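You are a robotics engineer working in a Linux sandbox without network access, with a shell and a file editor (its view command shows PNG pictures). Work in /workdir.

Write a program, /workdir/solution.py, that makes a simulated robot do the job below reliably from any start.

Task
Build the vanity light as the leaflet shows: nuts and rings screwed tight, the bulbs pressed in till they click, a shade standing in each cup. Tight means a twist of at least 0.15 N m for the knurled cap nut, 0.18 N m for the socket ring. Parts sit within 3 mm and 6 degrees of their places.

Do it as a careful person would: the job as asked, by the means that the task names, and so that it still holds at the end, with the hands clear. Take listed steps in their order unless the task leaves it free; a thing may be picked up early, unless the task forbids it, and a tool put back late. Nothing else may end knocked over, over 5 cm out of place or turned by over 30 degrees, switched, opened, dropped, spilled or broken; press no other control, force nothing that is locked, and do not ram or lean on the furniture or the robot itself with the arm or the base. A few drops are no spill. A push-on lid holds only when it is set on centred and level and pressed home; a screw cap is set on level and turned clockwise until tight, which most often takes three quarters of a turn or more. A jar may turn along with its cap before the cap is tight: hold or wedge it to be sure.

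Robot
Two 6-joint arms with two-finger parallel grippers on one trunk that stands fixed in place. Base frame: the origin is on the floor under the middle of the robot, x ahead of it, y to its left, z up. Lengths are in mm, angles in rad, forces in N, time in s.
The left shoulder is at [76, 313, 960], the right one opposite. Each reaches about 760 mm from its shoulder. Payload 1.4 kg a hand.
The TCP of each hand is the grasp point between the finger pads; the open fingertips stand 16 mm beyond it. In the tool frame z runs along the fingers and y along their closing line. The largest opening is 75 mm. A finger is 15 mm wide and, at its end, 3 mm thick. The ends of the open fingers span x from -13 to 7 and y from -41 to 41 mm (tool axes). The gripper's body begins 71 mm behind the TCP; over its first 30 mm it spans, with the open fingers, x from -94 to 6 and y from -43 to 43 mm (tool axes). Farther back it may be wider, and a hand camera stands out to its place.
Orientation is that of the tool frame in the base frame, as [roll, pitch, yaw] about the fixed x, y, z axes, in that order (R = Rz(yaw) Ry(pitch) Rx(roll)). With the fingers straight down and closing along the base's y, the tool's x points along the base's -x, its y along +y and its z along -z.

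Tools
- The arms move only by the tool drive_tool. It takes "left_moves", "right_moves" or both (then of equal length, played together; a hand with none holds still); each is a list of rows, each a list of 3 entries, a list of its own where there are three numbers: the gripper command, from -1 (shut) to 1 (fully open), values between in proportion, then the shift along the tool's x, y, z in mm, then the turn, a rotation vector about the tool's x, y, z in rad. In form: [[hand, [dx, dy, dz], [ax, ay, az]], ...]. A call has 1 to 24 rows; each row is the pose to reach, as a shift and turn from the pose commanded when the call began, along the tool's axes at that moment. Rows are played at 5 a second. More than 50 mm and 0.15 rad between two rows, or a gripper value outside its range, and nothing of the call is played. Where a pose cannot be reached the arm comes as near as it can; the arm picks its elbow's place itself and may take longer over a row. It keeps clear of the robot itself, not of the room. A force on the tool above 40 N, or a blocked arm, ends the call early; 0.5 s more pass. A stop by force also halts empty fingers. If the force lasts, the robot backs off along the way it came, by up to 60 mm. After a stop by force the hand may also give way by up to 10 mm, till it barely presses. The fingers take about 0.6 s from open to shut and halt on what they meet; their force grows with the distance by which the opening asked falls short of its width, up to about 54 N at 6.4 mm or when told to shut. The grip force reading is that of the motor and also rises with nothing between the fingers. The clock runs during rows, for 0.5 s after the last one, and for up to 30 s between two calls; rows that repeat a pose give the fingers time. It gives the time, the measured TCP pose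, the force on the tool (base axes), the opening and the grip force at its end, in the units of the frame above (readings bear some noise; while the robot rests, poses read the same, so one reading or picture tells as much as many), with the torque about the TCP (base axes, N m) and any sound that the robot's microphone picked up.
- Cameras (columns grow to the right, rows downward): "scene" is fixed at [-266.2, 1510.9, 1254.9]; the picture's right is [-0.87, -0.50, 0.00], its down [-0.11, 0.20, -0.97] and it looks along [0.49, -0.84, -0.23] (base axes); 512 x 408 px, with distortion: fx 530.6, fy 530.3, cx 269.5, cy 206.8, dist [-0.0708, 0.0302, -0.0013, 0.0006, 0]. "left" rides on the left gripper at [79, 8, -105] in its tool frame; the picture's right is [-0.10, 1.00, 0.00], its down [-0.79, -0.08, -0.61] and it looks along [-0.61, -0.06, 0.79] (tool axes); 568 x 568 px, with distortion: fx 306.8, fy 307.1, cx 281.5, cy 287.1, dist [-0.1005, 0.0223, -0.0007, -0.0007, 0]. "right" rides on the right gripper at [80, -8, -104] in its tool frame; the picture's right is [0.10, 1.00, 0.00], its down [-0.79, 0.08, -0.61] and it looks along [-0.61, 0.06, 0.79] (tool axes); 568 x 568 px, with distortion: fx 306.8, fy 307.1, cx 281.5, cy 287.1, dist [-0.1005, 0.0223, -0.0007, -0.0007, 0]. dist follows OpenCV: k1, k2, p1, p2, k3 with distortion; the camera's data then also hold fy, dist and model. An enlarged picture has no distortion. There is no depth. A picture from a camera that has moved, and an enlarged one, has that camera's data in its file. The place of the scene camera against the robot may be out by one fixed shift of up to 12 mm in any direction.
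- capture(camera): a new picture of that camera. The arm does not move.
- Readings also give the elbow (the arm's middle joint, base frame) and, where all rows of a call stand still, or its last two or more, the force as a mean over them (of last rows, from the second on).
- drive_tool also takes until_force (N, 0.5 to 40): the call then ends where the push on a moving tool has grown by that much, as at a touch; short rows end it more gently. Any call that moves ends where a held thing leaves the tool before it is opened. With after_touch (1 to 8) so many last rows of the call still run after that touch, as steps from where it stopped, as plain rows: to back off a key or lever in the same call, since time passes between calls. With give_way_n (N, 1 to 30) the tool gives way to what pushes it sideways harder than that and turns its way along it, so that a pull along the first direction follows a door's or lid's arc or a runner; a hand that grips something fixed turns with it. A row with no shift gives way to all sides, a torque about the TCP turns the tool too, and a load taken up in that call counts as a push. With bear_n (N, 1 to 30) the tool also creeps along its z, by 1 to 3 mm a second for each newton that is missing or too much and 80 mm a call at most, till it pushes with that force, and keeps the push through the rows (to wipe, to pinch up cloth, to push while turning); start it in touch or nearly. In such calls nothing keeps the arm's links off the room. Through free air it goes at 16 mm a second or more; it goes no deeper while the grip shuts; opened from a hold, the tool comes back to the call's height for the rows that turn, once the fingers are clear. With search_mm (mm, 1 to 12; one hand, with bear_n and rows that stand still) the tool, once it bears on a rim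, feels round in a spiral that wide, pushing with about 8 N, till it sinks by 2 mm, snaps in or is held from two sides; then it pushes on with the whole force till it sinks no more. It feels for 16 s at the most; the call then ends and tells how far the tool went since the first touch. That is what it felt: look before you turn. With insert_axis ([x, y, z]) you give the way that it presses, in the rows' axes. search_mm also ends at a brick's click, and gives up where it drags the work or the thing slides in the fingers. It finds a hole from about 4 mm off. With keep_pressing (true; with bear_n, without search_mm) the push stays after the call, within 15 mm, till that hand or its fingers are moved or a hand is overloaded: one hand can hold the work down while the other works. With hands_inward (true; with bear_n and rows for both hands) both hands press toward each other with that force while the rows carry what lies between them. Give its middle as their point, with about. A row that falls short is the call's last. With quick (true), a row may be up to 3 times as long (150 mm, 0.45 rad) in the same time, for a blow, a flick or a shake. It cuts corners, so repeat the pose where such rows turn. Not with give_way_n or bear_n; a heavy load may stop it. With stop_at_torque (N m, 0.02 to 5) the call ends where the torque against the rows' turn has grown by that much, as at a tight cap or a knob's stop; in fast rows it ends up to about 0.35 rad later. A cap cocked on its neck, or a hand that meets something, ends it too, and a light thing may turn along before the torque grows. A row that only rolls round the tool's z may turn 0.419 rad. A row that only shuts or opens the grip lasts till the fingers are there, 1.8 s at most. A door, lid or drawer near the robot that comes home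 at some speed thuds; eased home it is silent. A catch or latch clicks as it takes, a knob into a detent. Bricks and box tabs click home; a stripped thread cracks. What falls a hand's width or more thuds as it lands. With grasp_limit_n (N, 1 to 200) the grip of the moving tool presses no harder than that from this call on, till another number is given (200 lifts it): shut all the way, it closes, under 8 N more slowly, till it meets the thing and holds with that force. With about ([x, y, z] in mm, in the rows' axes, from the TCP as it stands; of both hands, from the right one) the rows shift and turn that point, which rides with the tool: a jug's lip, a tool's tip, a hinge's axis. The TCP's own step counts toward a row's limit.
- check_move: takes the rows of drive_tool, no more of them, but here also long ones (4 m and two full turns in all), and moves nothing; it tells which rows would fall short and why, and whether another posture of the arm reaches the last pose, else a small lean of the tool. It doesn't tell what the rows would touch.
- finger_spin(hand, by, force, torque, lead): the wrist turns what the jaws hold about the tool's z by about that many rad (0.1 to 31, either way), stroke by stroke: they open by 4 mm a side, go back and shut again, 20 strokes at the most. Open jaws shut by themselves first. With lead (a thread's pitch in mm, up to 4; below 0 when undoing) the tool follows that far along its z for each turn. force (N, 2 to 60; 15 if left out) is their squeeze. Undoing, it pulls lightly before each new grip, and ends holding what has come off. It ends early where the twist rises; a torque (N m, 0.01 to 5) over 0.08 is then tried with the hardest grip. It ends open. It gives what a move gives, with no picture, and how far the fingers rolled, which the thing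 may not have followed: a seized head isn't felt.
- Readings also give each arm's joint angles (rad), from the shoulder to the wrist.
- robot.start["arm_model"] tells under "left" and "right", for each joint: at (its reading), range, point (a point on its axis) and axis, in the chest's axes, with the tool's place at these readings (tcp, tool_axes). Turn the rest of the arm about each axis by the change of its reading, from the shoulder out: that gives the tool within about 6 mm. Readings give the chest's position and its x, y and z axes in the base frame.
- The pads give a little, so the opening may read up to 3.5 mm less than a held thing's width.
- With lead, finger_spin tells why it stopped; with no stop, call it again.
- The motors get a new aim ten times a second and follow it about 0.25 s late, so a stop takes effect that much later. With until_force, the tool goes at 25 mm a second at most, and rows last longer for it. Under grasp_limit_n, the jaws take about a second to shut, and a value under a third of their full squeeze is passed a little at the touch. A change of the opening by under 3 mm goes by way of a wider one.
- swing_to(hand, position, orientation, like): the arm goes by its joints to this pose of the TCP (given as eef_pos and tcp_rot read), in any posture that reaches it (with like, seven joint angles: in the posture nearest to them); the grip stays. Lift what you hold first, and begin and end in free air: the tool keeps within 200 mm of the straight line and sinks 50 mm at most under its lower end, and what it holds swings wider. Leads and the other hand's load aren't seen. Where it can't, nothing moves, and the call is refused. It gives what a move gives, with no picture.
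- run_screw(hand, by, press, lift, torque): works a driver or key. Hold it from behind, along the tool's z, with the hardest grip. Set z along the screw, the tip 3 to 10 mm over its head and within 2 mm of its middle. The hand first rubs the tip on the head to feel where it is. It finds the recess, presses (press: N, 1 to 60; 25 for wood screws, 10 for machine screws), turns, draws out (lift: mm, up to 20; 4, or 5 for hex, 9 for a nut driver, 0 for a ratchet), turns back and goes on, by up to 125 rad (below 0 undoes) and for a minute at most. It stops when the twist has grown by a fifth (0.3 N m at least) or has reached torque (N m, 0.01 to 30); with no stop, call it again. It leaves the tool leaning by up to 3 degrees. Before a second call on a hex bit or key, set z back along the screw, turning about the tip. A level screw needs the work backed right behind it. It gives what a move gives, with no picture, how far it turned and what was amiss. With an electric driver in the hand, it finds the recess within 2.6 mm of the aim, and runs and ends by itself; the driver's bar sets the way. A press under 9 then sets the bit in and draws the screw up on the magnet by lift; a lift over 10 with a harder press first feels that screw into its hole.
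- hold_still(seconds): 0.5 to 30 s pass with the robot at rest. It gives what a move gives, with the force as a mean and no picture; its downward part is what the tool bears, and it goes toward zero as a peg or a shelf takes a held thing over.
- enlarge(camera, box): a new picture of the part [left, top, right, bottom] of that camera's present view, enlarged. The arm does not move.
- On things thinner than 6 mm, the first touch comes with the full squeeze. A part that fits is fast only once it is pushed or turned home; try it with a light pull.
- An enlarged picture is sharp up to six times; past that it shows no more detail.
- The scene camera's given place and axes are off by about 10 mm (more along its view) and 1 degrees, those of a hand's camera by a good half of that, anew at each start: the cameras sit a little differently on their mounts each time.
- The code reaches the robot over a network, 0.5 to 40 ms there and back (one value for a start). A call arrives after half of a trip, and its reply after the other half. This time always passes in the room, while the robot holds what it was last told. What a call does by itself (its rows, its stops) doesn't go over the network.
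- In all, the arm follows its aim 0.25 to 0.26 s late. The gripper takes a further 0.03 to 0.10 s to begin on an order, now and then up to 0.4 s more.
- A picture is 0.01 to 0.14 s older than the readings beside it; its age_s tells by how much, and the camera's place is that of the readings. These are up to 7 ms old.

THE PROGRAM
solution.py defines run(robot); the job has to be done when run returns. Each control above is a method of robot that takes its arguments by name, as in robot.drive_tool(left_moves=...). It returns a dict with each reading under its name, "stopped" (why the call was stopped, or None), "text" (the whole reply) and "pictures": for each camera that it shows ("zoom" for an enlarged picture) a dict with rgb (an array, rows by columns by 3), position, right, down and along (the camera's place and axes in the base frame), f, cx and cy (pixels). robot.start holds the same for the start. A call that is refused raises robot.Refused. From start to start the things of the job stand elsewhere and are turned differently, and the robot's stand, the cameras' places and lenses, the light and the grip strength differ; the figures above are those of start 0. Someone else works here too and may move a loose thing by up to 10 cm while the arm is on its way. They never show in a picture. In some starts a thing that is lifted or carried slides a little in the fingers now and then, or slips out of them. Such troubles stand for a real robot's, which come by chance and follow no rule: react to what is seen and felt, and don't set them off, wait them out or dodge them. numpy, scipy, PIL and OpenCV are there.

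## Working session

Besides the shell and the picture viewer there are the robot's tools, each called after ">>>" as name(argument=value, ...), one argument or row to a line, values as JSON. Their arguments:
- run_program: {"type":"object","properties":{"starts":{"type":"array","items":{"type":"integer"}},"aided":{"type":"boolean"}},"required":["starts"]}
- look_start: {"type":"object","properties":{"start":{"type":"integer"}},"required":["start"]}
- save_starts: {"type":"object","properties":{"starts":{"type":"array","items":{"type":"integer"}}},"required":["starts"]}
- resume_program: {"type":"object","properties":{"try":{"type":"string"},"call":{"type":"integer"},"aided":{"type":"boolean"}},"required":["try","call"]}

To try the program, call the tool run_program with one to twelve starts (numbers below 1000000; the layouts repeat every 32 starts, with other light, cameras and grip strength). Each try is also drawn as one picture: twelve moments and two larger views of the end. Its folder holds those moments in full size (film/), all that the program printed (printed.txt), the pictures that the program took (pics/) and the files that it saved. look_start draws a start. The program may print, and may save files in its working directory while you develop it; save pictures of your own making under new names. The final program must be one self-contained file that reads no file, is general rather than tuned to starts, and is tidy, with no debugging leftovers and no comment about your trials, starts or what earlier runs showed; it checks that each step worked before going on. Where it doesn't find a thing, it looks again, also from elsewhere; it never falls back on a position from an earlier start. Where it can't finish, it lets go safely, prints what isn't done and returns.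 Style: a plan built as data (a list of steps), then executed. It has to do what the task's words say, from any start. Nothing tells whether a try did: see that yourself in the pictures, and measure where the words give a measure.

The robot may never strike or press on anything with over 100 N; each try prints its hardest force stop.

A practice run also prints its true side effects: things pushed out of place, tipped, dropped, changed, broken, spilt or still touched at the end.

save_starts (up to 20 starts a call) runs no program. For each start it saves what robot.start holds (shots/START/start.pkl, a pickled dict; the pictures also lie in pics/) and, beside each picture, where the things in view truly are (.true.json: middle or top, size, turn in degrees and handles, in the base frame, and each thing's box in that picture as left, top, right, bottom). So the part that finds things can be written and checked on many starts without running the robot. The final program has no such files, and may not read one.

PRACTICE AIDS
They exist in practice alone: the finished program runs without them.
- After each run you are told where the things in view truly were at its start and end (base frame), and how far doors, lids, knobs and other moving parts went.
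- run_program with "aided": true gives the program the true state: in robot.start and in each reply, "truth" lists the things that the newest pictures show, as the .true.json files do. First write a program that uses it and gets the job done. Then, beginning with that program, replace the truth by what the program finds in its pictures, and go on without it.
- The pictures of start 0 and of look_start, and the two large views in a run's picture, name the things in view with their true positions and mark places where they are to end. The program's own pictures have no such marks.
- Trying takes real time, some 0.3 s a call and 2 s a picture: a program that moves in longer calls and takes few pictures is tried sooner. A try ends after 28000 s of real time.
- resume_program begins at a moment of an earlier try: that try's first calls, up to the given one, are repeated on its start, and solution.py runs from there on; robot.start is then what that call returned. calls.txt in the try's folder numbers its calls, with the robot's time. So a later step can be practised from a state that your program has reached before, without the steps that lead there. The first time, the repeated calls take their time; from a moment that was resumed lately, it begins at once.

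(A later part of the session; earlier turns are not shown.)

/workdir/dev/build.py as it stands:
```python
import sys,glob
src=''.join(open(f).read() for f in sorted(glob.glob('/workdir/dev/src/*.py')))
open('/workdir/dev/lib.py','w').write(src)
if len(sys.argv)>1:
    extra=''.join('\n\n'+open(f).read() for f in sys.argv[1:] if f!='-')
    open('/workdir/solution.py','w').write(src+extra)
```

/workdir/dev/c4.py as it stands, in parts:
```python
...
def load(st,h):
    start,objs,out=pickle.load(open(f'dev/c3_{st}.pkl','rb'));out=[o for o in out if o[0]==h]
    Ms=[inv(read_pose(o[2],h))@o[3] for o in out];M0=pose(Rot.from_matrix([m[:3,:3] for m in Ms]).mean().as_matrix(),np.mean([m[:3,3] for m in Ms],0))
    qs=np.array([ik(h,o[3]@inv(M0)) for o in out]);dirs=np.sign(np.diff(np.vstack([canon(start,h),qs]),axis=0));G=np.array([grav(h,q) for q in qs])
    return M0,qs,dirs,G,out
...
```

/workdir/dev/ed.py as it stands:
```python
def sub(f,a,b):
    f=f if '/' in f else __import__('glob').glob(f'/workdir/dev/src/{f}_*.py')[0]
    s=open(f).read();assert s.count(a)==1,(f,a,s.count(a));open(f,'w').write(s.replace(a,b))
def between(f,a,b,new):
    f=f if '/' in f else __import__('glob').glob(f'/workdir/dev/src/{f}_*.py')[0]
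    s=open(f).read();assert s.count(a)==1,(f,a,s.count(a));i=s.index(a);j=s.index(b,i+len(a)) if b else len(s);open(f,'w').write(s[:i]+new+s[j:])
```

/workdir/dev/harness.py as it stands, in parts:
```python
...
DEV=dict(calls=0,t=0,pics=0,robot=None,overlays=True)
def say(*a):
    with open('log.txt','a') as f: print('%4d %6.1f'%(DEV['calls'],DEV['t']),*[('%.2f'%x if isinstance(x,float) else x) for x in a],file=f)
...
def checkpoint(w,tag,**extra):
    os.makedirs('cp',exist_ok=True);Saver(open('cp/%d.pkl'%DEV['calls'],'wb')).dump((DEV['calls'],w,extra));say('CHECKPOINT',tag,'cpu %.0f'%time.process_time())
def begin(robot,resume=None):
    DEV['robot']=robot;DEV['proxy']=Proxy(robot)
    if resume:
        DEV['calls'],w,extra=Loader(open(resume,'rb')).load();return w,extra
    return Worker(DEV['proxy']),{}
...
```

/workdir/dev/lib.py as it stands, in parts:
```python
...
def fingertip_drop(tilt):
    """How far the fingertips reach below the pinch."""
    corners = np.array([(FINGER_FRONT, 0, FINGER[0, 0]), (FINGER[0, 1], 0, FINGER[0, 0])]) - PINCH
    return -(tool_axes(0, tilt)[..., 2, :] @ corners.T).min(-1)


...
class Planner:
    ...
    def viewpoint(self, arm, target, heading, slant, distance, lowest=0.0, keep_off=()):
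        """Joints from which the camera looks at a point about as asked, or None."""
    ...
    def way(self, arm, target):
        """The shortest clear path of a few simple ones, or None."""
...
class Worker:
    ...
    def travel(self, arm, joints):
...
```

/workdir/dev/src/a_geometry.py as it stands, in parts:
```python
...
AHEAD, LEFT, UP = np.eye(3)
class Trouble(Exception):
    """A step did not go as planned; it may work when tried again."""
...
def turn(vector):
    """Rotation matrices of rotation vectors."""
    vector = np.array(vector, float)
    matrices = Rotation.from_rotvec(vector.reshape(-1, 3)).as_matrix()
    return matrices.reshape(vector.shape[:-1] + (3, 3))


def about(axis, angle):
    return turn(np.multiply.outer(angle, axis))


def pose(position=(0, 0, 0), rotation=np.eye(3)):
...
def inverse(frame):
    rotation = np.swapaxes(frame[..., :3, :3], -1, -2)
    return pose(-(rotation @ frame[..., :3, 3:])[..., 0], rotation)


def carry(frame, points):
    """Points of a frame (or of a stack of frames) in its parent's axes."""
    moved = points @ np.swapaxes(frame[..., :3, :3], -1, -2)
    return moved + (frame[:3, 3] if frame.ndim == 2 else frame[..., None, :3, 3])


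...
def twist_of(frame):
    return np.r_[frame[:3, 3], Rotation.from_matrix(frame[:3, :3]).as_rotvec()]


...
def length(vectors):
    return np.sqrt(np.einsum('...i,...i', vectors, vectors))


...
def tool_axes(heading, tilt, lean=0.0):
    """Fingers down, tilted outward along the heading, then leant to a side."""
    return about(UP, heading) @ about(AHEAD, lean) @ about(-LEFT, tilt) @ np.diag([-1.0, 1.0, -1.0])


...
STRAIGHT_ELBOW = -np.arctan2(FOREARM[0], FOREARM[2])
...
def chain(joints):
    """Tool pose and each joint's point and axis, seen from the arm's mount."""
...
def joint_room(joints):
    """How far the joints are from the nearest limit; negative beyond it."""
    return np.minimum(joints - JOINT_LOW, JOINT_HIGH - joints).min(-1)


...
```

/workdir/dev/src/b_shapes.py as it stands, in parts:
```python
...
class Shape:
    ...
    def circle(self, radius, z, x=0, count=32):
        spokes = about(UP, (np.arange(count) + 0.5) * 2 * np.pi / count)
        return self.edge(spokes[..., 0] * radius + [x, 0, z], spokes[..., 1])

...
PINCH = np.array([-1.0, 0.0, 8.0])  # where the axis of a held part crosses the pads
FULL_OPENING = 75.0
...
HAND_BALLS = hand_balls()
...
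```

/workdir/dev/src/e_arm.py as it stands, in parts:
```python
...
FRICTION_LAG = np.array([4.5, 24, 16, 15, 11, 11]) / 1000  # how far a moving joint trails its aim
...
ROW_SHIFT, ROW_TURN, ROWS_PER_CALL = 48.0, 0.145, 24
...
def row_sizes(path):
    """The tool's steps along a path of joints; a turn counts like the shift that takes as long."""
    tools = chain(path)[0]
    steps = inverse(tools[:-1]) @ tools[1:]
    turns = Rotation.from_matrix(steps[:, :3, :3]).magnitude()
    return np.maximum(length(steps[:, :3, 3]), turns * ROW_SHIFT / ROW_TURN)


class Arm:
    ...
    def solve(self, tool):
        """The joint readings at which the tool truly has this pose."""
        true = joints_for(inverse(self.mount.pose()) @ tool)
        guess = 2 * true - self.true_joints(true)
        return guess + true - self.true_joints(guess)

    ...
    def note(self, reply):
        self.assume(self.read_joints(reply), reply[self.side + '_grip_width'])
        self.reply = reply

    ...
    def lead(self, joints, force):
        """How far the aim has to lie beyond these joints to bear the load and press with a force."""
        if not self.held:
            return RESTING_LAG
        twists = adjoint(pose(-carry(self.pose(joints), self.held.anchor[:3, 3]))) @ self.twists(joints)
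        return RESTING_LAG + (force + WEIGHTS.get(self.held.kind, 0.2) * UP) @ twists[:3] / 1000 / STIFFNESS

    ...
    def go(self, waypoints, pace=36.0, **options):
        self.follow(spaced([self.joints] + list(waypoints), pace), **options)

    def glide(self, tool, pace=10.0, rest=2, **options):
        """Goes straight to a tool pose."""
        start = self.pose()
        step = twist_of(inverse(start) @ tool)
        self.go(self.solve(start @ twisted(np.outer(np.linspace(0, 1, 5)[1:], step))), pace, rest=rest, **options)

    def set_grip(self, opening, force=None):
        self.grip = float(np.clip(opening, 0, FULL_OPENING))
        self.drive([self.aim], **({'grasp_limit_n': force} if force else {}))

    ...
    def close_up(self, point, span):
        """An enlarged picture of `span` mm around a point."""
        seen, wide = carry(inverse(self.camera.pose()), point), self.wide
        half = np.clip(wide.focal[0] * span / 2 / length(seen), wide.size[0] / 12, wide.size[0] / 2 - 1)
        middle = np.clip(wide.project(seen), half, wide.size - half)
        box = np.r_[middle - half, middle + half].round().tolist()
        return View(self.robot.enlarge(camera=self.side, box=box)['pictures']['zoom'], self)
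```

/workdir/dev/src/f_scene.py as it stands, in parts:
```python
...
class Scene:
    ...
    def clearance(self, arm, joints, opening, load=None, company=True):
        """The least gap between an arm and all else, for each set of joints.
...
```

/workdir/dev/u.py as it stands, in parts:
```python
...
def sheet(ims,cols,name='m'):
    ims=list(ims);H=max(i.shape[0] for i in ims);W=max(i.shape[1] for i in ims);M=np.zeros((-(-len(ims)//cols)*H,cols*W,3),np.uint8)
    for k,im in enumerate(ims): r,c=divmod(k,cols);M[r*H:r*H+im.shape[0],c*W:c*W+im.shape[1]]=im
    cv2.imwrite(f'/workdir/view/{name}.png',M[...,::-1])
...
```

```bash
cd /workdir; cut -c1-260 runs/012_start2/log.txt | grep -v " mv " | sed 's/\[ */[/g; s/  */ /g; s/\. / /g; s/\.\]/]/g' | head -70
```

```text
 118 0.0 start pinch [-1.4 -0.7 18.1] head 10.0 lag [0 20 -4 3 1 1] F [-3.8, -1.4, 1.3] T [-0.01, 0.01, -0.02] w 22.20
 119 185.3 press pinch [-1.3 -1.1 17.9] head 10.0 lag [1 27 -4 3 1 0] F [-5.1, -2.0, 2.9] T [0.07, -0.08, 0.0] w 22.30
 120 186.4 press pinch [-1.5 -1 17.9] head 10.0 lag [1 33 -3 2 1 0] F [-6.2, -3.8, 2.7] T [0.01, -0.06, -0.02] w 22.30
 121 187.5 press pinch [-1.5 -0.8 17.7] head 10.0 lag [0 40 -4 3 1 0] F [-2.0, -2.1, 4.0] T [0.01, 0.02, 0.02] w 22.30
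 122 187.5 ['stopped', 'text', 'taken', 'truth', 'pictures']
 122 187.5 {'centre': [540.0, -135.0, 794.0], 'yaw': 173.0, 'tilt': 0, 'foot_top_z': [785.0, 804.0]}
 123 187.5 see r zoom bas0.60 bar0.05 nut0.57
 124 187.5 see l zoom bas0.38 bar0.57 nut0.64
 124 187.5 >> on [-0.14 0.46 6.27 0.97 0.06 -0.26]
 124 187.5 -0.90 ....................................
 124 187.5 -0.75 ....................................
 124 187.5 -0.60 .........1..........................
 124 187.5 -0.45 .........0..........................
 124 187.5 -0.30 .........0..........................
 124 187.5 -0.15 .........1..........................
 124 187.5 0.00 .........1.................2........
 124 187.5 0.15 .........21.....2111......111.......
 124 187.5 0.30 .........42110...000...000001125....
 124 187.5 0.45 ..........411....000....000012......
 124 187.5 0.60 ...........21....000....110013......
 124 187.5 0.75 ................00000......0........
 124 187.5 0.90 ................00000......1........
 124 187.5 1.05 ................000.................
 124 187.5 1.20 ....................................
 125 189.6 turn pinch [-1.4 0.5 17.8] head -6.8 lag [4 37 -1 19 -10 -15] F [-6.9, -2.9, 3.7] T [0.05, -0.04, 0.11] w 22.30
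 126 190.9 turn pinch [-1.1 0.9 17.9] head -23.4 lag [5 40 -8 24 -14 -26] F [-6.5, -3.2, 3.8] T [-0.02, 0.08, 0.12] w 22.30
 127 191.9 grip r (33,) 33.10 0.00
 127 191.9 open pinch [-3.8 -0.1 12.2] head -24.1 lag [4 27 -6 17 -11 -13] F [-4.6, -2.5, 1.9] T [0.05, -0.02, 0.05] w 33.10
 128 191.9 {'centre': [540.0, -135.0, 794.0], 'yaw': 140.0, 'tilt': 0, 'foot_top_z': [785.0, 804.0]}
 129 194.6 back pinch [1.2 0.3 20.2] head 45.5 lag [-6 22 -15 12 16 17] F [-7.7, -1.4, 0.3] T [-0.02, -0.03, -0.07] w 33.10
 130 196.2 grip r (0, 20) 22.20 17.40
 130 196.2 shut pinch [1.5 0.2 20.4] head 46.1 lag [-5 20 -11 7 14 6] F [-5.2, -1.1, 0.1] T [-0.04, -0.14, -0.07] w 22.20
 131 197.5 turn pinch [1 1.4 20.4] head 29.5 lag [4 -7 30 -3 -19 -23] F [5.6, 1.1, 3.4] T [-0.05, -0.01, 0.07] w 22.20
 132 198.9 turn pinch [1.1 0.8 19.5] head 12.0 lag [4 39 -1 28 -12 -19] F [-7.3, -2.0, 3.4] T [-0.02, -0.1, 0.08] w 22.20
 133 200.2 turn pinch [1.1 0.4 19.4] head -5.2 lag [5 39 -1 26 -11 -20] F [-5.2, -2.4, 4.3] T [-0.01, 0.02, 0.11] w 22.20
 134 201.6 turn pinch [1.2 -0.1 19.4] head -22.5 lag [5 39 -2 24 -5 -19] F [-6.5, -3.7, 4.1] T [0.04, 0.02, 0.09] w 22.20
 135 202.5 grip r (33,) 33.40 0.10
 135 202.5 open pinch [-1.4 -0.8 12.4] head -23.0 lag [4 25 -2 22 -2 -11] F [-5.7, -1.7, 2.1] T [0.08, -0.01, 0.03] w 33.40
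 136 202.5 {'centre': [540.0, -135.0, 794.0], 'yaw': 72.0, 'tilt': 0, 'foot_top_z': [785.0, 804.0]}
 137 205.5 back pinch [1 0.3 20.2] head 45.7 lag [-4 20 -12 8 11 13] F [-6.8, -1.4, 0.2] T [-0.04, -0.03, -0.04] w 33.40
 138 207.1 grip r (0, 20) 22.10 17.00
 138 207.1 shut pinch [1.4 0.1 20.1] head 46.0 lag [-4 20 -13 9 11 7] F [-4.5, -0.1, 1.4] T [-0.04, 0.01, -0.07] w 22.10
 139 208.4 turn pinch [1 1.3 20.2] head 29.3 lag [5 -6 27 1 -20 -20] F [5.9, 2.8, 1.7] T [-0.03, -0.04, 0.11] w 22.10
 140 209.7 turn pinch [0.8 0.8 19.3] head 12.2 lag [4 41 -6 32 -15 -23] F [-3.6, -0.7, 4.5] T [-0.06, -0.04, 0.06] w 22.10
 141 211.1 turn pinch [0.9 0.3 19 ] head -5.2 lag [5 40 -6 31 -10 -20] F [-6.0, -2.0, 3.5] T [-0.01, -0.03, 0.05] w 22.10
 142 212.4 turn pinch [0.9 0.3 19 ] head -22.2 lag [6 43 -11 33 -10 -24] F [-6.4, -3.7, 3.4] T [-0.05, 0.06, 0.09] w 22.10
 143 213.4 grip r (33,) 33.20 0.10
 143 213.4 open pinch [-3.5 -1.4 12.1] head -23.0 lag [6 29 -9 19 -9 -10] F [-7.2, -3.4, 1.0] T [0.08, -0.06, 0.04] w 33.20
 144 213.4 {'centre': [540.0, -135.0, 794.0], 'yaw': 4.0, 'tilt': 0, 'foot_top_z': [784.0, 803.0]}
 145 216.2 back pinch [3 1 21.9] head 45.5 lag [-5 25 -16 19 14 17] F [-5.6, -0.5, 1.0] T [-0.02, -0.06, -0.06] w 33.00
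 146 217.7 grip r (0, 20) 21.60 16.80
 146 217.7 shut pinch [2.5 1.3 21.8] head 46.0 lag [-5 25 -16 17 10 10] F [-4.0, -0.2, 0.8] T [-0.06, -0.03, -0.08] w 21.60
 147 219.1 turn pinch [2.4 2.1 21.8] head 29.2 lag [3 -3 26 6 -17 -18] F [4.8, 1.6, 4.1] T [-0.03, 0.01, 0.11] w 21.60
 148 220.4 turn pinch [2.8 1.3 21 ] head 12.1 lag [4 42 -3 35 -13 -21] F [-4.4, -1.0, 4.0] T [-0.04, -0.07, 0.06] w 21.60
 149 221.8 turn pinch [2.7 0.3 20.5] head -5.3 lag [5 43 -6 37 -7 -20] F [-6.1, -3.2, 4.7] T [-0.03, 0.02, 0.05] w 21.60
 150 223.1 turn pinch [2.3 -0.6 20.6] head -22.4 lag [5 46 -13 38 -1 -22] F [-5.8, -4.3, 3.1] T [-0.11, 0.0, 0.08] w 21.60
 151 224.0 TEXT drive_tool stopped in row 1 (right hand): the force on the tool passed its limit at 40 N (the readings are from after the stop); the commanded pose is now the measured one stops so far: 1, the hardest at 40 N | stopped in row 1 (right hand):
 151 224.0 TROUBLE in set_grip the right arm was stopped: stopped in row 1 (right hand): the force on the tool passed its limit at 40 N (the readings are from after the stop); the commanded pose is now the measured one
 151 224.0 Traceback (most recent call last):
 File "solution.py", line 1573, in run
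 try: f(robot)
 ~^^^^^^^
 File "solution.py", line 1604, in run
 arm.set_grip(33);state(w,arm,axis,'open')
 ~~~~~~~~~~~~^^^^
 File "solution.py", line 1527, in g
 try: r=f(*a,**k)
 ~^^^^^^^^
 File "solution.py", line 848, in set_grip
 self.drive([self.aim], **({'grasp_limit_n': force} if force else {}))
```

```bash
cd /workdir/dev; cat > x4.py <<'E'
@guarded
def run(robot):
    w,e=begin(robot,'/workdir/runs/011_start2/cp/92.pkl');s=w.scene
    s.arms[1].partner,s.arms[0].partner=s.arms
    L,R=s.arms;P=np.array([400,-60,960.])
    R.grip=30;w.travel(R,R.solve(pose(P,tool_axes(0,.3))))
    w.travel(L,w.planner.viewpoint(L,P+[0,0,30],-1.45,1.2,260,900))
    out=[]
    for h,t,l in [(0,.3,0),(.7,.3,0),(1.3,.3,0),(1.75,.3,0),(-.7,.3,0),(-1.2,.3,0),(1.5,.9,0),(1.6,1.2,0),(0.9,.9,0)]:
        q=R.solve(pose(P,tool_axes(h,t,l)))
        if joint_room(q)<0 or w.planner.way(R,q) is None: say('skip',h,t,joint_room(q));continue
        w.travel(R,q);v=L.close_up(carry(R.pose(),np.array([-25,0,-40.])),190)
        out.append((v.rgb,v.focal,v.centre,inverse(L.camera.pose())@R.pose(),R.opening))
    pickle.dump(out,open('fingers.pkl','wb'))
E
python3 build.py harness.py x4.py
```

```text
(no output)
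```

>>> resume_program(
  try="011_start2",
  call=92,
)

```text
start 2: the program ran to its end; ended at 187 s after 19 calls; force stops 0; side effects: none; picture: runs/013_start2/film.png
truly, at the start (base frame, mm): cover bar middle [311.0, -72.0, 744.0], turned -90.0 degrees; stem sleeve middle [464.0, 122.0, 750.0], turned -61.0 degrees; shade cup middle [336.0, 181.0, 748.0], turned -73.0 degrees; opal shade middle [354.0, -361.0, 782.0], turned 110.0 degrees; stem sleeve middle [423.0, 180.0, 750.0], turned 51.0 degrees; shade cup middle [490.0, 229.0, 748.0], turned 176.0 degrees; opal shade middle [405.0, -282.0, 782.0], turned 171.0 degrees; stem sleeve middle [397.0, -34.0, 750.0], turned -32.0 degrees; shade cup middle [557.0, 145.0, 748.0], turned -96.0 degrees; opal shade middle [692.0, -353.0, 782.0], turned 151.0 degrees; knurled cap nut middle [379.0, 59.0, 749.0], turned 126.0 degrees; knurled cap nut middle [510.0, -293.0, 749.0], turned 124.0 degrees; socket ring middle [455.0, -187.0, 753.0], turned 102.0 degrees; capsule bulb middle [344.0, -298.0, 766.0], turned -115.0 degrees; socket ring middle [390.0, -199.0, 753.0], turned -172.0 degrees; capsule bulb middle [297.0, -300.0, 766.0], turned -137.0 degrees
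truly, at the end (base frame, mm): cover bar middle [540.0, -80.0, 774.0], turned -90.0 degrees; stem sleeve middle [464.0, 122.0, 750.0], turned -61.0 degrees; shade cup middle [336.0, 181.0, 748.0], turned -73.0 degrees; opal shade middle [354.0, -361.0, 782.0], turned 110.0 degrees; stem sleeve middle [423.0, 180.0, 750.0], turned 51.0 degrees; shade cup middle [490.0, 229.0, 748.0], turned 176.0 degrees; opal shade middle [405.0, -282.0, 782.0], turned 171.0 degrees; stem sleeve middle [397.0, -34.0, 750.0], turned -32.0 degrees; shade cup middle [557.0, 145.0, 748.0], turned -96.0 degrees; opal shade middle [692.0, -353.0, 782.0], turned 151.0 degrees; knurled cap nut middle [379.0, 59.0, 749.0], turned 126.0 degrees; knurled cap nut middle [510.0, -293.0, 749.0], turned 124.0 degrees; socket ring middle [455.0, -187.0, 753.0], turned 102.0 degrees; capsule bulb middle [344.0, -298.0, 766.0], turned -115.0 degrees; socket ring middle [390.0, -199.0, 753.0], turned -172.0 degrees; capsule bulb middle [297.0, -300.0, 766.0], turned -137.0 degrees
```

```bash
cd /workdir/dev; grep skip ../runs/013_start2/log.txt; cat > f3.py <<'E'
from u import *
D=pickle.load(open('/workdir/runs/013_start2/fingers.pkl','rb'));ims=[]
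for rgb,f,c,T,op in D:
    im=((rgb/255.)**.45*255).astype(np.uint8).copy()
    b=HAND_BALLS[HAND_BALLS[:,3]==0];p=carry(T,b[:,:3]+np.outer(b[:,4],LEFT)*op/2);p=p[:,:2]/p[:,2:]*f+c
    for q,bb in zip(p,b): cv2.circle(im,tuple(np.int32(q*16)),20,(0,255,0) if bb[1] else (255,0,0),-1,cv2.LINE_AA,4)
    ims.append(im)
sheet(ims,3)
E
python3 f3.py
```

```text
 105  176.5 skip -1.20 0.30 -0.06
```

View /workdir/view/m.png

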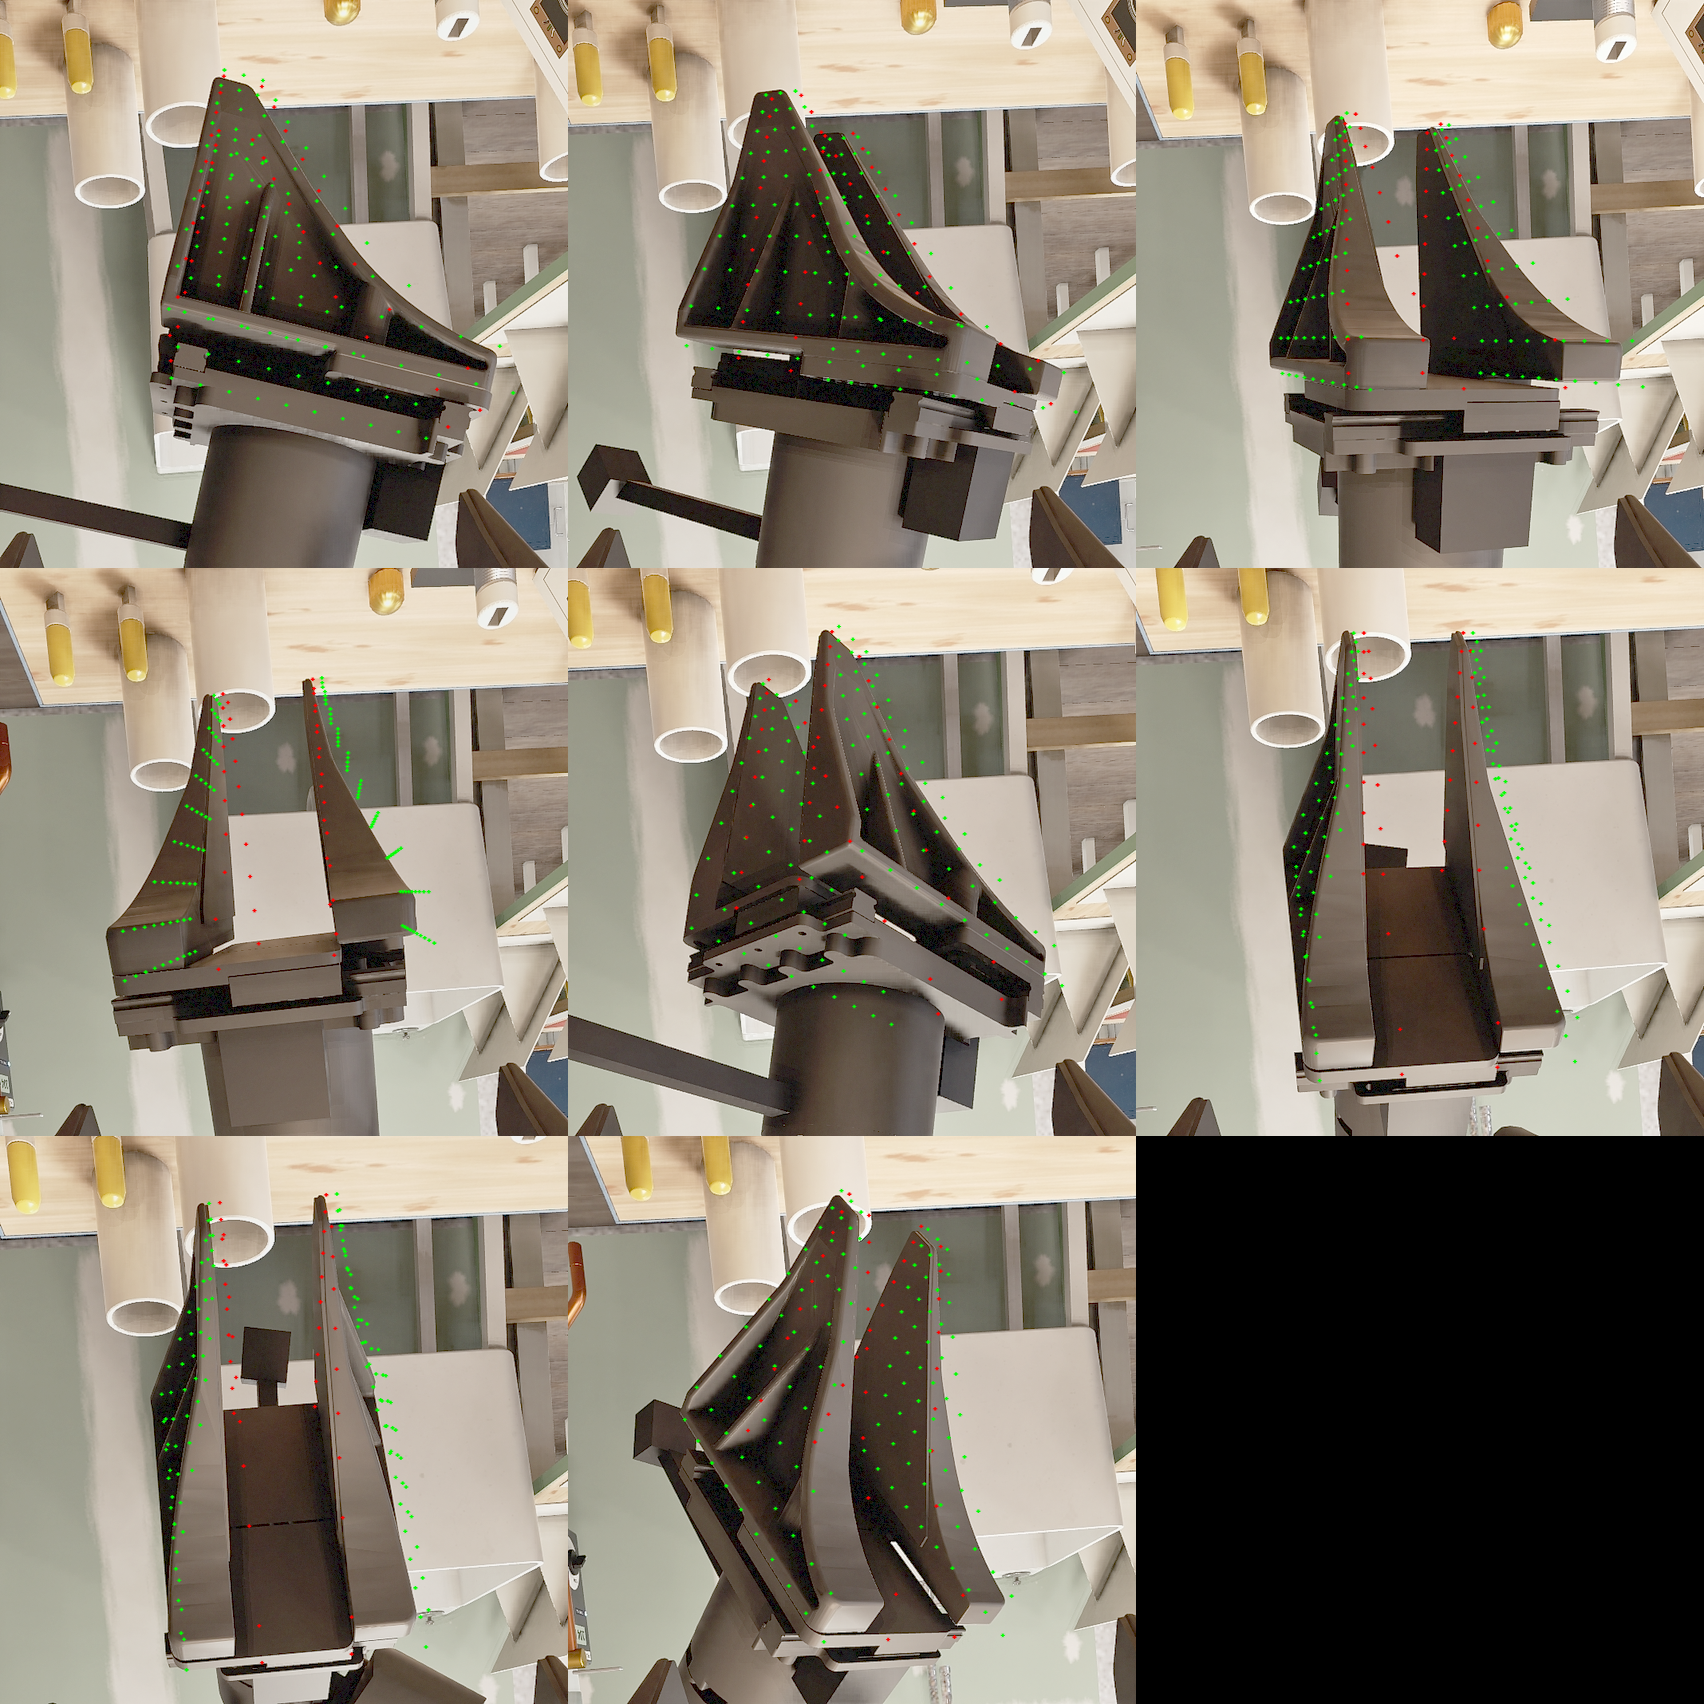

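```bash
cd /workdir/dev; python3 - <<'E'
from ed import *
between('e',"    def rows(self, aims):","    def lead(self",'''    def rows(self, aims, grips):
        """The rows of drive_tool that lead from the present aim through these."""
        steps = [twist_of(step) for step in inverse(chain(self.aim)[0]) @ chain(aims)[0]]
        return [[2 * grip / FULL_OPENING - 1, step[:3].tolist(), step[3:].tolist()] for grip, step in zip(grips, steps)]

    def drive(self, aims, grips=None, **options):
        """Commands these joints and openings, a row each; by default the grip stays."""
        rows = np.c_[np.vstack([self.aim, aims]), np.r_[self.grip, [self.grip] * len(aims) if grips is None else grips]]
        rows[:, 2] = np.maximum(rows[:, 2], STRAIGHT_ELBOW + 0.05)
        while (long := np.flatnonzero(row_sizes(rows[:, :6]) > ROW_SHIFT)).size:
            rows = np.insert(rows, long + 1, (rows[long] + rows[long + 1]) / 2, 0)
        for some in np.array_split(rows[1:], (len(rows) - 2) // ROWS_PER_CALL + 1):
            reply = self.robot.drive_tool(**{self.side + '_moves': self.rows(some[:, :6], some[:, 6])}, **options)
            self.note(reply)
            self.partner.note(reply)
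            self.aim, self.grip = some[-1, :6], some[-1, 6]
            if reply['stopped'] or 'out of reach' in reply['text']:
                self.aim = self.joints
                raise Trouble(f'the {self.side} arm was stopped: {reply["stopped"] or "out of reach"}')

''')
between('e',"    def follow(self","    def go(self",'''    def aims(self, path, force=0.0):
        """The aims that make the readings follow these joints: each moving joint is led by its friction lag."""
        at, way, aims = self.joints, np.zeros(6), []
        for joints in path:
            moving = np.abs(joints - at) > 0.0005
            way, at = np.where(moving, np.sign(joints - at), way), np.where(moving, joints, at)
            aims.append(joints + way * FRICTION_LAG + self.lead(joints, force))
        return aims

    def follow(self, path, force=0.0, rest=1):
        aims = self.aims(path, force)
        self.drive(aims + aims[-1:] * rest)

''')
E
sed -i 's/^wrap(Arm,.follow.,_fol.*/wrap(Arm,"follow",_fol,lambda arm,*a,**k:arm.joints.copy())/' harness.py
cat > x3.py <<'E'
def truth_of(name,near):
    ts=[t for t in DEV.get('truth',[]) if name in t['name']]
    if not ts: return None
    t=min(ts,key=lambda t:length(np.subtract(t['centre'],near)));return [v for k,v in t.items() if k not in('name','box','size')]
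def state(w,arm,axis,tag):
    T=inverse(axis)@arm.pose()@pose(PINCH);r=arm.reply
    say(tag,T[:3,3].round(1),'head %.1f'%np.degrees(np.arctan2(-T[0,1],T[1,1])),'lag',((arm.aim-arm.joints)*1e3).round(0),'F',r[arm.side+'_contact_force'],'Tz',r[arm.side+'_wrist_torque'][2],'w',arm.opening,r[arm.side+'_finger_force'])
def stroke(arm,tools,op,shut):
    q=arm.solve(tools);n=len(q)
    aims=arm.aims(list(q[-2::-1])+list(q[1:]))
    rows=[arm.aim]+aims[:n-1]+[aims[n-2]]*2+aims[n-1:]
    arm.drive(rows,[op]*(n+1)+[shut]*n,grasp_limit_n=200)
E
cat > x5.py <<'E'
@guarded
def run(robot):
    w,e=begin(robot,'/workdir/runs/011_start2/cp/118.pkl');arm=e['arm'];s=w.scene
    s.arms[1].partner,s.arms[0].partner=s.arms
    part=arm.held;axis=s.base.pose()@e['goal'];axis=pose(axis[:3,3],s.base.pose()[:3,:3]@about(UP,np.pi/2))
    arm.held=None;arm.set_grip(32)
    hs=np.linspace(.7,-.4,9);tools=axis@pose((5+fingertip_drop(.45))*UP,tool_axes(hs,.45))@pose(-PINCH)
    say('clear',s.clearance(arm,arm.solve(tools),32))
    arm.glide(tools[-1],20)
    for k in range(46):
        stroke(arm,tools,32,20.3);state(w,arm,axis,'turn %d'%k)
        if k%5==0: arm.partner.close_up(axis[:3,3],70);say(truth_of('nut',axis[:3,3]))
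        if arm.aim[5]-arm.joints[5]<-.045: checkpoint(w,'tight',arm=arm,axis=axis,tools=tools,part=part);break
    for k in range(2):
        stroke(arm,tools,32,20.3);state(w,arm,axis,'more %d'%k)
        arm.partner.close_up(axis[:3,3],70);say(truth_of('nut',axis[:3,3]))
E
python3 build.py harness.py x3.py x5.py
cat > /workdir/dev/lg <<'E'
#!/bin/bash
# usage: lg run start from to [grep -v pattern]
awk -v a=${3:-0} -v b=${4:-99999} '($1+0>=a && $1+0<=b && $1 ~ /^[0-9]+$/) || /Error|Trouble/' /workdir/runs/$(printf %03d $1)_start$2/log.txt | grep -v "None [a-z]* joints allow a turn[^|]*$" | grep -Ev "${5:-XXXX}" | sed 's/\[ */[/g; s/  */ /g; s/\. / /g; s/\.\]/]/g; s/, / /g' | cut -c1-${W:-260}
E
```

```text
(no output)
```

>>> resume_program(
  try="011_start2",
  call=118,
  aided=true,
)

```text
start 2: the program ran to its end; ended at 206 s after 8 calls; force stops 0; side effects: light nut is still touched; picture: runs/014_start2/film.png
truly, at the start (base frame, mm): cover bar middle [311.0, -72.0, 744.0], turned -90.0 degrees; stem sleeve middle [464.0, 122.0, 750.0], turned -61.0 degrees; shade cup middle [336.0, 181.0, 748.0], turned -73.0 degrees; opal shade middle [354.0, -361.0, 782.0], turned 110.0 degrees; stem sleeve middle [423.0, 180.0, 750.0], turned 51.0 degrees; shade cup middle [490.0, 229.0, 748.0], turned 176.0 degrees; opal shade middle [405.0, -282.0, 782.0], turned 171.0 degrees; stem sleeve middle [397.0, -34.0, 750.0], turned -32.0 degrees; shade cup middle [557.0, 145.0, 748.0], turned -96.0 degrees; opal shade middle [692.0, -353.0, 782.0], turned 151.0 degrees; knurled cap nut middle [379.0, 59.0, 749.0], turned 126.0 degrees; knurled cap nut middle [510.0, -293.0, 749.0], turned 124.0 degrees; socket ring middle [455.0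, -187.0, 753.0], turned 102.0 degrees; capsule bulb middle [344.0, -298.0, 766.0], turned -115.0 degrees; socket ring middle [390.0, -199.0, 753.0], turned -172.0 degrees; capsule bulb middle [297.0, -300.0, 766.0], turned -137.0 degrees
truly, at the end (base frame, mm): cover bar middle [540.0, -80.0, 774.0], turned -90.0 degrees; stem sleeve middle [464.0, 122.0, 750.0], turned -61.0 degrees; shade cup middle [336.0, 181.0, 748.0], turned -73.0 degrees; opal shade middle [354.0, -361.0, 782.0], turned 110.0 degrees; stem sleeve middle [423.0, 180.0, 750.0], turned 51.0 degrees; shade cup middle [490.0, 229.0, 748.0], turned 176.0 degrees; opal shade middle [405.0, -282.0, 782.0], turned 171.0 degrees; stem sleeve middle [397.0, -34.0, 750.0], turned -32.0 degrees; shade cup middle [557.0, 145.0, 748.0], turned -96.0 degrees; opal shade middle [692.0, -353.0, 782.0], turned 151.0 degrees; knurled cap nut middle [379.0, 59.0, 749.0], turned 126.0 degrees; knurled cap nut middle [540.0, -135.0, 794.0], turned -13.0 degrees; socket ring middle [455.0, -187.0, 753.0], turned 102.0 degrees; capsule bulb middle [344.0, -298.0, 766.0], turned -115.0 degrees; socket ring middle [390.0, -199.0, 753.0], turned -172.0 degrees; capsule bulb middle [297.0, -300.0, 766.0], turned -137.0 degrees
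```

```bash
cd /workdir; dev/lg 14 2
```

```text
 119 185.1 grip r (32,) 32.10 0.10
 119 185.1 clear [1.32 1.32 3.6 5.35 5.26 5.17 5.1 5.04 4.52]
 120 188.2 mv r 11 at [538 -138 802] asked [42 58 -107 148 -245 -579] err [0 -3 -0 -0 -1 0] [0.6 0.3 1.7] lag [4 24 -19 15 -10 -11] F [-7.7 -3.9 0.5] w 32.10
 121 193.8 turn 0 [1.7 -0.3 16.8] head -21.0 lag [7 23 -19 24 -20 -48] F [-5.9 -3.1 0.9] Tz 0.06 w 22.10 16.30
 122 193.8 [[540.0 -135.0 794.0] 112.0 0 [785.0 804.0]]
 122 193.8 CHECKPOINT tight cpu 1
 123 199.6 more 0 [1.9 -0.5 17.2] head -21.3 lag [7 25 -23 28 -17 -44] F [-6.1 -3.8 0.9] Tz 0.07 w 21.50 9.70
 124 199.6 [[540.0 -135.0 794.0] 50.0 0 [785.0 804.0]]
 125 205.5 more 1 [1.6 -0.5 18 ] head -21.3 lag [7 22 -13 15 -17 -42] F [-5.5 -3.7 1.2] Tz 0.09 w 21.80 16.00
 126 205.5 [[540.0 -135.0 794.0] -13.0 0 [784.0 803.0]]
```

```bash
cd /workdir/dev; python3 - <<'E'
from ed import *
sub('./x3.py',"+aims[n-1:]\n","+aims[n-1:]+aims[-1:]\n");sub('./x3.py',"[shut]*n,","[shut]*(n+1),")
sub('./x5.py',"<-.045","<-.06")
sub('./x5.py',"state(w,arm,axis,'turn %d'%k)","state(w,arm,axis,'turn %d'%k);checkpoint(w,'',arm=arm,axis=axis,tools=tools,part=part)")
E
python3 build.py harness.py x3.py x5.py
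```

```text
(no output)
```

>>> resume_program(
  try="011_start2",
  call=118,
  aided=true,
)

```text
start 2: the program ran to its end; ended at 409 s after 45 calls; force stops 0; side effects: none; picture: runs/015_start2/film.png
truly, at the start (base frame, mm): cover bar middle [311.0, -72.0, 744.0], turned -90.0 degrees; stem sleeve middle [464.0, 122.0, 750.0], turned -61.0 degrees; shade cup middle [336.0, 181.0, 748.0], turned -73.0 degrees; opal shade middle [354.0, -361.0, 782.0], turned 110.0 degrees; stem sleeve middle [423.0, 180.0, 750.0], turned 51.0 degrees; shade cup middle [490.0, 229.0, 748.0], turned 176.0 degrees; opal shade middle [405.0, -282.0, 782.0], turned 171.0 degrees; stem sleeve middle [397.0, -34.0, 750.0], turned -32.0 degrees; shade cup middle [557.0, 145.0, 748.0], turned -96.0 degrees; opal shade middle [692.0, -353.0, 782.0], turned 151.0 degrees; knurled cap nut middle [379.0, 59.0, 749.0], turned 126.0 degrees; knurled cap nut middle [510.0, -293.0, 749.0], turned 124.0 degrees; socket ring middle [455.0, -187.0, 753.0], turned 102.0 degrees; capsule bulb middle [344.0, -298.0, 766.0], turned -115.0 degrees; socket ring middle [390.0, -199.0, 753.0], turned -172.0 degrees; capsule bulb middle [297.0, -300.0, 766.0], turned -137.0 degrees
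truly, at the end (base frame, mm): cover bar middle [539.0, -79.0, 774.0], turned -90.0 degrees; stem sleeve middle [464.0, 122.0, 750.0], turned -61.0 degrees; shade cup middle [336.0, 181.0, 748.0], turned -73.0 degrees; opal shade middle [354.0, -361.0, 782.0], turned 110.0 degrees; stem sleeve middle [423.0, 180.0, 750.0], turned 51.0 degrees; shade cup middle [490.0, 229.0, 748.0], turned 176.0 degrees; opal shade middle [405.0, -282.0, 782.0], turned 171.0 degrees; stem sleeve middle [397.0, -34.0, 750.0], turned -32.0 degrees; shade cup middle [557.0, 145.0, 748.0], turned -96.0 degrees; opal shade middle [692.0, -353.0, 782.0], turned 151.0 degrees; knurled cap nut middle [379.0, 59.0, 749.0], turned 126.0 degrees; knurled cap nut middle [540.0, -135.0, 788.0], turned 164.0 degrees; socket ring middle [455.0, -187.0, 753.0], turned 102.0 degrees; capsule bulb middle [344.0, -298.0, 766.0], turned -115.0 degrees; socket ring middle [390.0, -199.0, 753.0], turned -172.0 degrees; capsule bulb middle [297.0, -300.0, 766.0], turned -137.0 degrees
run
    stroke(arm,tools,32,20.3);state(w,arm,axis,'turn %d'%k);checkpoint(w,'',arm=arm,axis=axis,tools=tools,part=part)
    ~~~~~~^^^^^^^^^^^^^^^^^^^
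  File "solution.py", line 1593, in stroke
    arm.drive(rows,[op]*(n+1)+[shut]*(n+1),grasp_limit_n=200)
    ~~~~~~~~~^^^^^^^^^^^^^^^^^^^^^^^^^^^^^^^^^^^^^^^^^^^^^^^^
  File "solution.py", line 819, in drive
    raise Trouble(f'the {self.side} arm was stopped: {reply["stopped"] or "out of reach"}')
DEVMAIN.Trouble: the right arm was stopped: stopped in row 23 (right hand): the held thing left the tool; the commanded pose is now the measured one
```

```bash
cd /workdir; dev/lg 15 2 0 999 CHECKP
```

```text
 119 185.1 grip r (32,) 32.10 0.10
 119 185.1 clear [1.32 1.32 3.6 5.35 5.26 5.17 5.1 5.04 4.52]
 120 188.2 mv r 11 at [538 -137 802] asked [42 58 -107 148 -245 -579] err [-0 -3 -1 1 5 4] [0.4 0.6 1.8] lag [5 24 -18 14 -16 -15] F [-8.2 -4.0 0.5] w 32.10
 121 194.0 turn 0 [2.9 -0.8 18 ] head -22.2 lag [6 25 -19 25 -8 -29] F [-5.6 -2.7 0.8] Tz 0.07 w 22.10 16.40
 122 194.0 [[540.0 -135.0 794.0] 112.0 0 [785.0 804.0]]
 123 200.0 turn 1 [1.6 -0.3 17.2] head -22.2 lag [5 25 -21 23 -11 -27] F [-6.1 -3.6 0.1] Tz 0.07 w 21.90 9.90
 124 206.1 turn 2 [1.2 -0.3 17 ] head -22.1 lag [6 23 -18 19 -13 -27] F [-5.2 -3.4 0.7] Tz 0.10 w 21.70 15.80
 125 212.1 turn 3 [2.8 -0.9 17.9] head -22.4 lag [7 23 -16 21 -10 -25] F [-6.0 -3.3 0.5] Tz 0.08 w 22.20 21.10
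 126 217.6 turn 4 [1 -0.1 17.2] head -22.4 lag [4 25 -22 21 -8 -22] F [-7.1 -4.1 -0.1] Tz 0.07 w 22.00 20.80
 127 223.6 turn 5 [1.2 -0.3 16.6] head -22.1 lag [5 22 -18 19 -12 -27] F [-6.6 -3.5 1.5] Tz 0.09 w 21.60 16.80
 128 223.6 [[540.0 -135.0 793.0] 158.0 0 [784.0 803.0]]
 129 229.7 turn 6 [1.3 -0.2 17.5] head -22.2 lag [5 23 -16 16 -12 -25] F [-5.3 -4.1 0.8] Tz 0.06 w 22.10 21.70
 130 235.9 turn 7 [1.2 -0.4 16.7] head -22.2 lag [5 23 -21 22 -11 -26] F [-6.1 -4.5 0.5] Tz 0.11 w 22.40 22.70
 131 241.8 turn 8 [1.4 -0.3 16.7] head -22.3 lag [5 21 -16 17 -11 -23] F [-6.1 -3.1 -0.2] Tz 0.05 w 22.30 16.60
 132 248.2 turn 9 [2 -0.7 17.8] head -22.3 lag [5 26 -23 25 -8 -25] F [-6.2 -3.8 0.0] Tz 0.10 w 21.60 10.20
 133 254.3 turn 10 [1.3 -0.1 17.3] head -22.2 lag [5 23 -16 17 -12 -25] F [-6.1 -3.4 -0.1] Tz 0.08 w 22.00 20.80
 134 254.3 [[540.0 -135.0 793.0] -156.0 0 [783.0 802.0]]
 135 260.1 turn 11 [1.2 -0.1 17.6] head -22.2 lag [5 23 -16 15 -12 -25] F [-6.5 -3.0 1.3] Tz 0.12 w 22.30 22.20
 136 266.3 turn 12 [2 -0.6 17.2] head -22.5 lag [6 21 -14 16 -10 -21] F [-6.1 -3.2 0.9] Tz 0.12 w 21.80 15.40
 137 272.2 turn 13 [1.6 -0.2 17.1] head -22.2 lag [7 24 -19 21 -15 -26] F [-4.9 -4.4 0.7] Tz 0.12 w 21.80 16.50
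 138 278.8 turn 14 [2 -0.6 17.8] head -22.3 lag [6 23 -14 16 -11 -26] F [-6.0 -4.2 -0.6] Tz 0.09 w 22.10 21.50
 139 284.9 turn 15 [1.4 -0.4 16.4] head -22.2 lag [6 22 -18 20 -12 -26] F [-6.7 -3.3 -0.2] Tz 0.07 w 22.20 21.50
 140 284.9 [[540.0 -135.0 792.0] -108.0 0 [782.0 801.0]]
 141 291.1 turn 16 [1 -0.1 16.7] head -22.1 lag [6 21 -16 16 -14 -27] F [-6.5 -3.5 1.2] Tz 0.07 w 21.70 15.80
 142 297.6 turn 17 [0.9 -0 16.6] head -22.3 lag [5 21 -16 15 -13 -23] F [-2.0 -2.1 0.7] Tz 0.11 w 22.10 16.80
 143 303.5 turn 18 [0.7 -0.1 16.8] head -22.1 lag [5 26 -25 24 -12 -26] F [-6.3 -4.2 0.5] Tz 0.13 w 22.20 22.60
 144 309.5 turn 19 [0.9 -0.2 16.7] head -22.1 lag [6 23 -19 19 -15 -26] F [-7.0 -3.7 0.1] Tz 0.09 w 22.10 21.10
 145 315.8 turn 20 [1.1 -0.2 17 ] head -22.4 lag [5 21 -14 14 -12 -22] F [-6.1 -3.8 0.7] Tz 0.08 w 21.90 16.00
 146 315.8 [[540.0 -135.0 791.0] -60.0 0 [781.0 800.0]]
 147 322.4 turn 21 [0.7 -0.2 17.3] head -22.4 lag [5 23 -18 15 -12 -22] F [-6.6 -4.1 0.7] Tz 0.12 w 22.10 15.80
 148 328.8 turn 22 [1.8 -0.4 17 ] head -22.1 lag [6 25 -23 26 -12 -28] F [-5.0 -2.7 -0.7] Tz 0.06 w 22.00 21.60
 149 334.5 turn 23 [2 -0.6 17.5] head -22.6 lag [6 21 -13 15 -8 -20] F [-6.2 -4.0 0.4] Tz 0.11 w 22.30 15.80
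 150 340.4 turn 24 [1.1 -0.3 16.6] head -22.2 lag [6 21 -16 16 -13 -25] F [-7.2 -4.1 -0.2] Tz 0.10 w 21.60 9.90
 151 346.8 turn 25 [0.9 -0.2 17 ] head -22.2 lag [6 25 -23 22 -14 -25] F [-6.1 -2.7 0.6] Tz 0.09 w 22.20 17.00
 152 346.8 [[540.0 -135.0 790.0] -13.0 0 [780.0 799.0]]
 153 353.0 turn 26 [1.2 -0.3 16.9] head -22.2 lag [6 21 -14 15 -12 -25] F [-6.0 -4.1 1.6] Tz 0.13 w 22.30 22.10
 154 359.6 turn 27 [1.3 -0.5 16.9] head -22.4 lag [5 23 -18 19 -10 -23] F [-6.5 -3.4 0.9] Tz 0.06 w 22.20 16.70
 155 365.3 turn 28 [2.4 -0.6 17.8] head -22.4 lag [6 26 -22 25 -8 -23] F [-5.7 -3.5 0.2] Tz 0.10 w 21.90 16.50
 156 371.3 turn 29 [1.1 -0.4 16.8] head -22.5 lag [5 23 -18 18 -10 -21] F [-6.5 -2.8 -0.3] Tz 0.12 w 22.40 17.30
 157 377.6 turn 30 [1.5 -0.2 17.1] head -22.3 lag [5 23 -19 21 -10 -24] F [-5.5 -4.0 0.0] Tz 0.10 w 22.40 21.30
 158 377.6 [[540.0 -135.0 789.0] 34.0 0 [780.0 799.0]]
 159 383.2 turn 31 [0.7 0.2 16.3] head -22.3 lag [4 23 -21 21 -12 -22] F [-6.6 -3.4 -0.3] Tz 0.13 w 21.90 16.20
 160 389.6 turn 32 [1.2 -0.3 16.4] head -22.2 lag [5 21 -18 19 -12 -26] F [-6.8 -3.7 -0.1] Tz 0.10 w 21.80 16.40
 161 395.7 turn 33 [0.9 -0.1 16.1] head -22.1 lag [5 21 -18 19 -14 -26] F [-5.7 -3.5 0.2] Tz 0.07 w 22.20 16.00
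 162 402.5 turn 34 [-1.6 0.9 16.5] head -21.4 lag [4 23 -18 10 -21 -35] F [-7.0 -2.7 -0.5] Tz 0.22 w 21.60 20.60
 163 409.1 TEXT drive_tool stopped in row 23 (right hand): the held thing left the tool; the commanded pose is now the measured one stopped in row 23 (right hand): the held thing left the tool; the commanded pose is now the measured one
 163 409.1 Traceback (most recent call last):
 raise Trouble(f'the {self.side} arm was stopped: {reply["stopped"] or "out of reach"}')
DEVMAIN.Trouble: the right arm was stopped: stopped in row 23 (right hand): the held thing left the tool; the commanded pose is now the measured one
```

```bash
cd /workdir/dev; cat > x6.py <<'E'
@guarded
def run(robot):
    w,e=begin(robot,'/workdir/runs/015_start2/cp/162.pkl');arm=e['arm'];s=w.scene;axis=e['axis']
    def tool(h): return axis@pose((5+fingertip_drop(.45))*UP,tool_axes(h,.45))@pose(-PINCH)
    for force in (20,35,200):
        arm.set_grip(32);arm.follow(arm.solve(tool(np.linspace(-.4,.3,6)))[1:]);arm.set_grip(0,force);state(w,arm,axis,'shut')
        for h in np.arange(.25,-.06,-.05):
            try: arm.follow(arm.solve(tool(np.array([h]))))
            except Trouble as t: say(t)
            state(w,arm,axis,'want %.1f'%np.degrees(h))
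        arm.partner.close_up(axis[:3,3],70);say(truth_of('nut',axis[:3,3]))
        arm.follow([arm.joints])
        arm.set_grip(32);arm.follow(arm.solve(tool(np.linspace(-.05,-.4,4)))[1:])
E
python3 build.py harness.py x3.py x6.py
```

```text
(no output)
```

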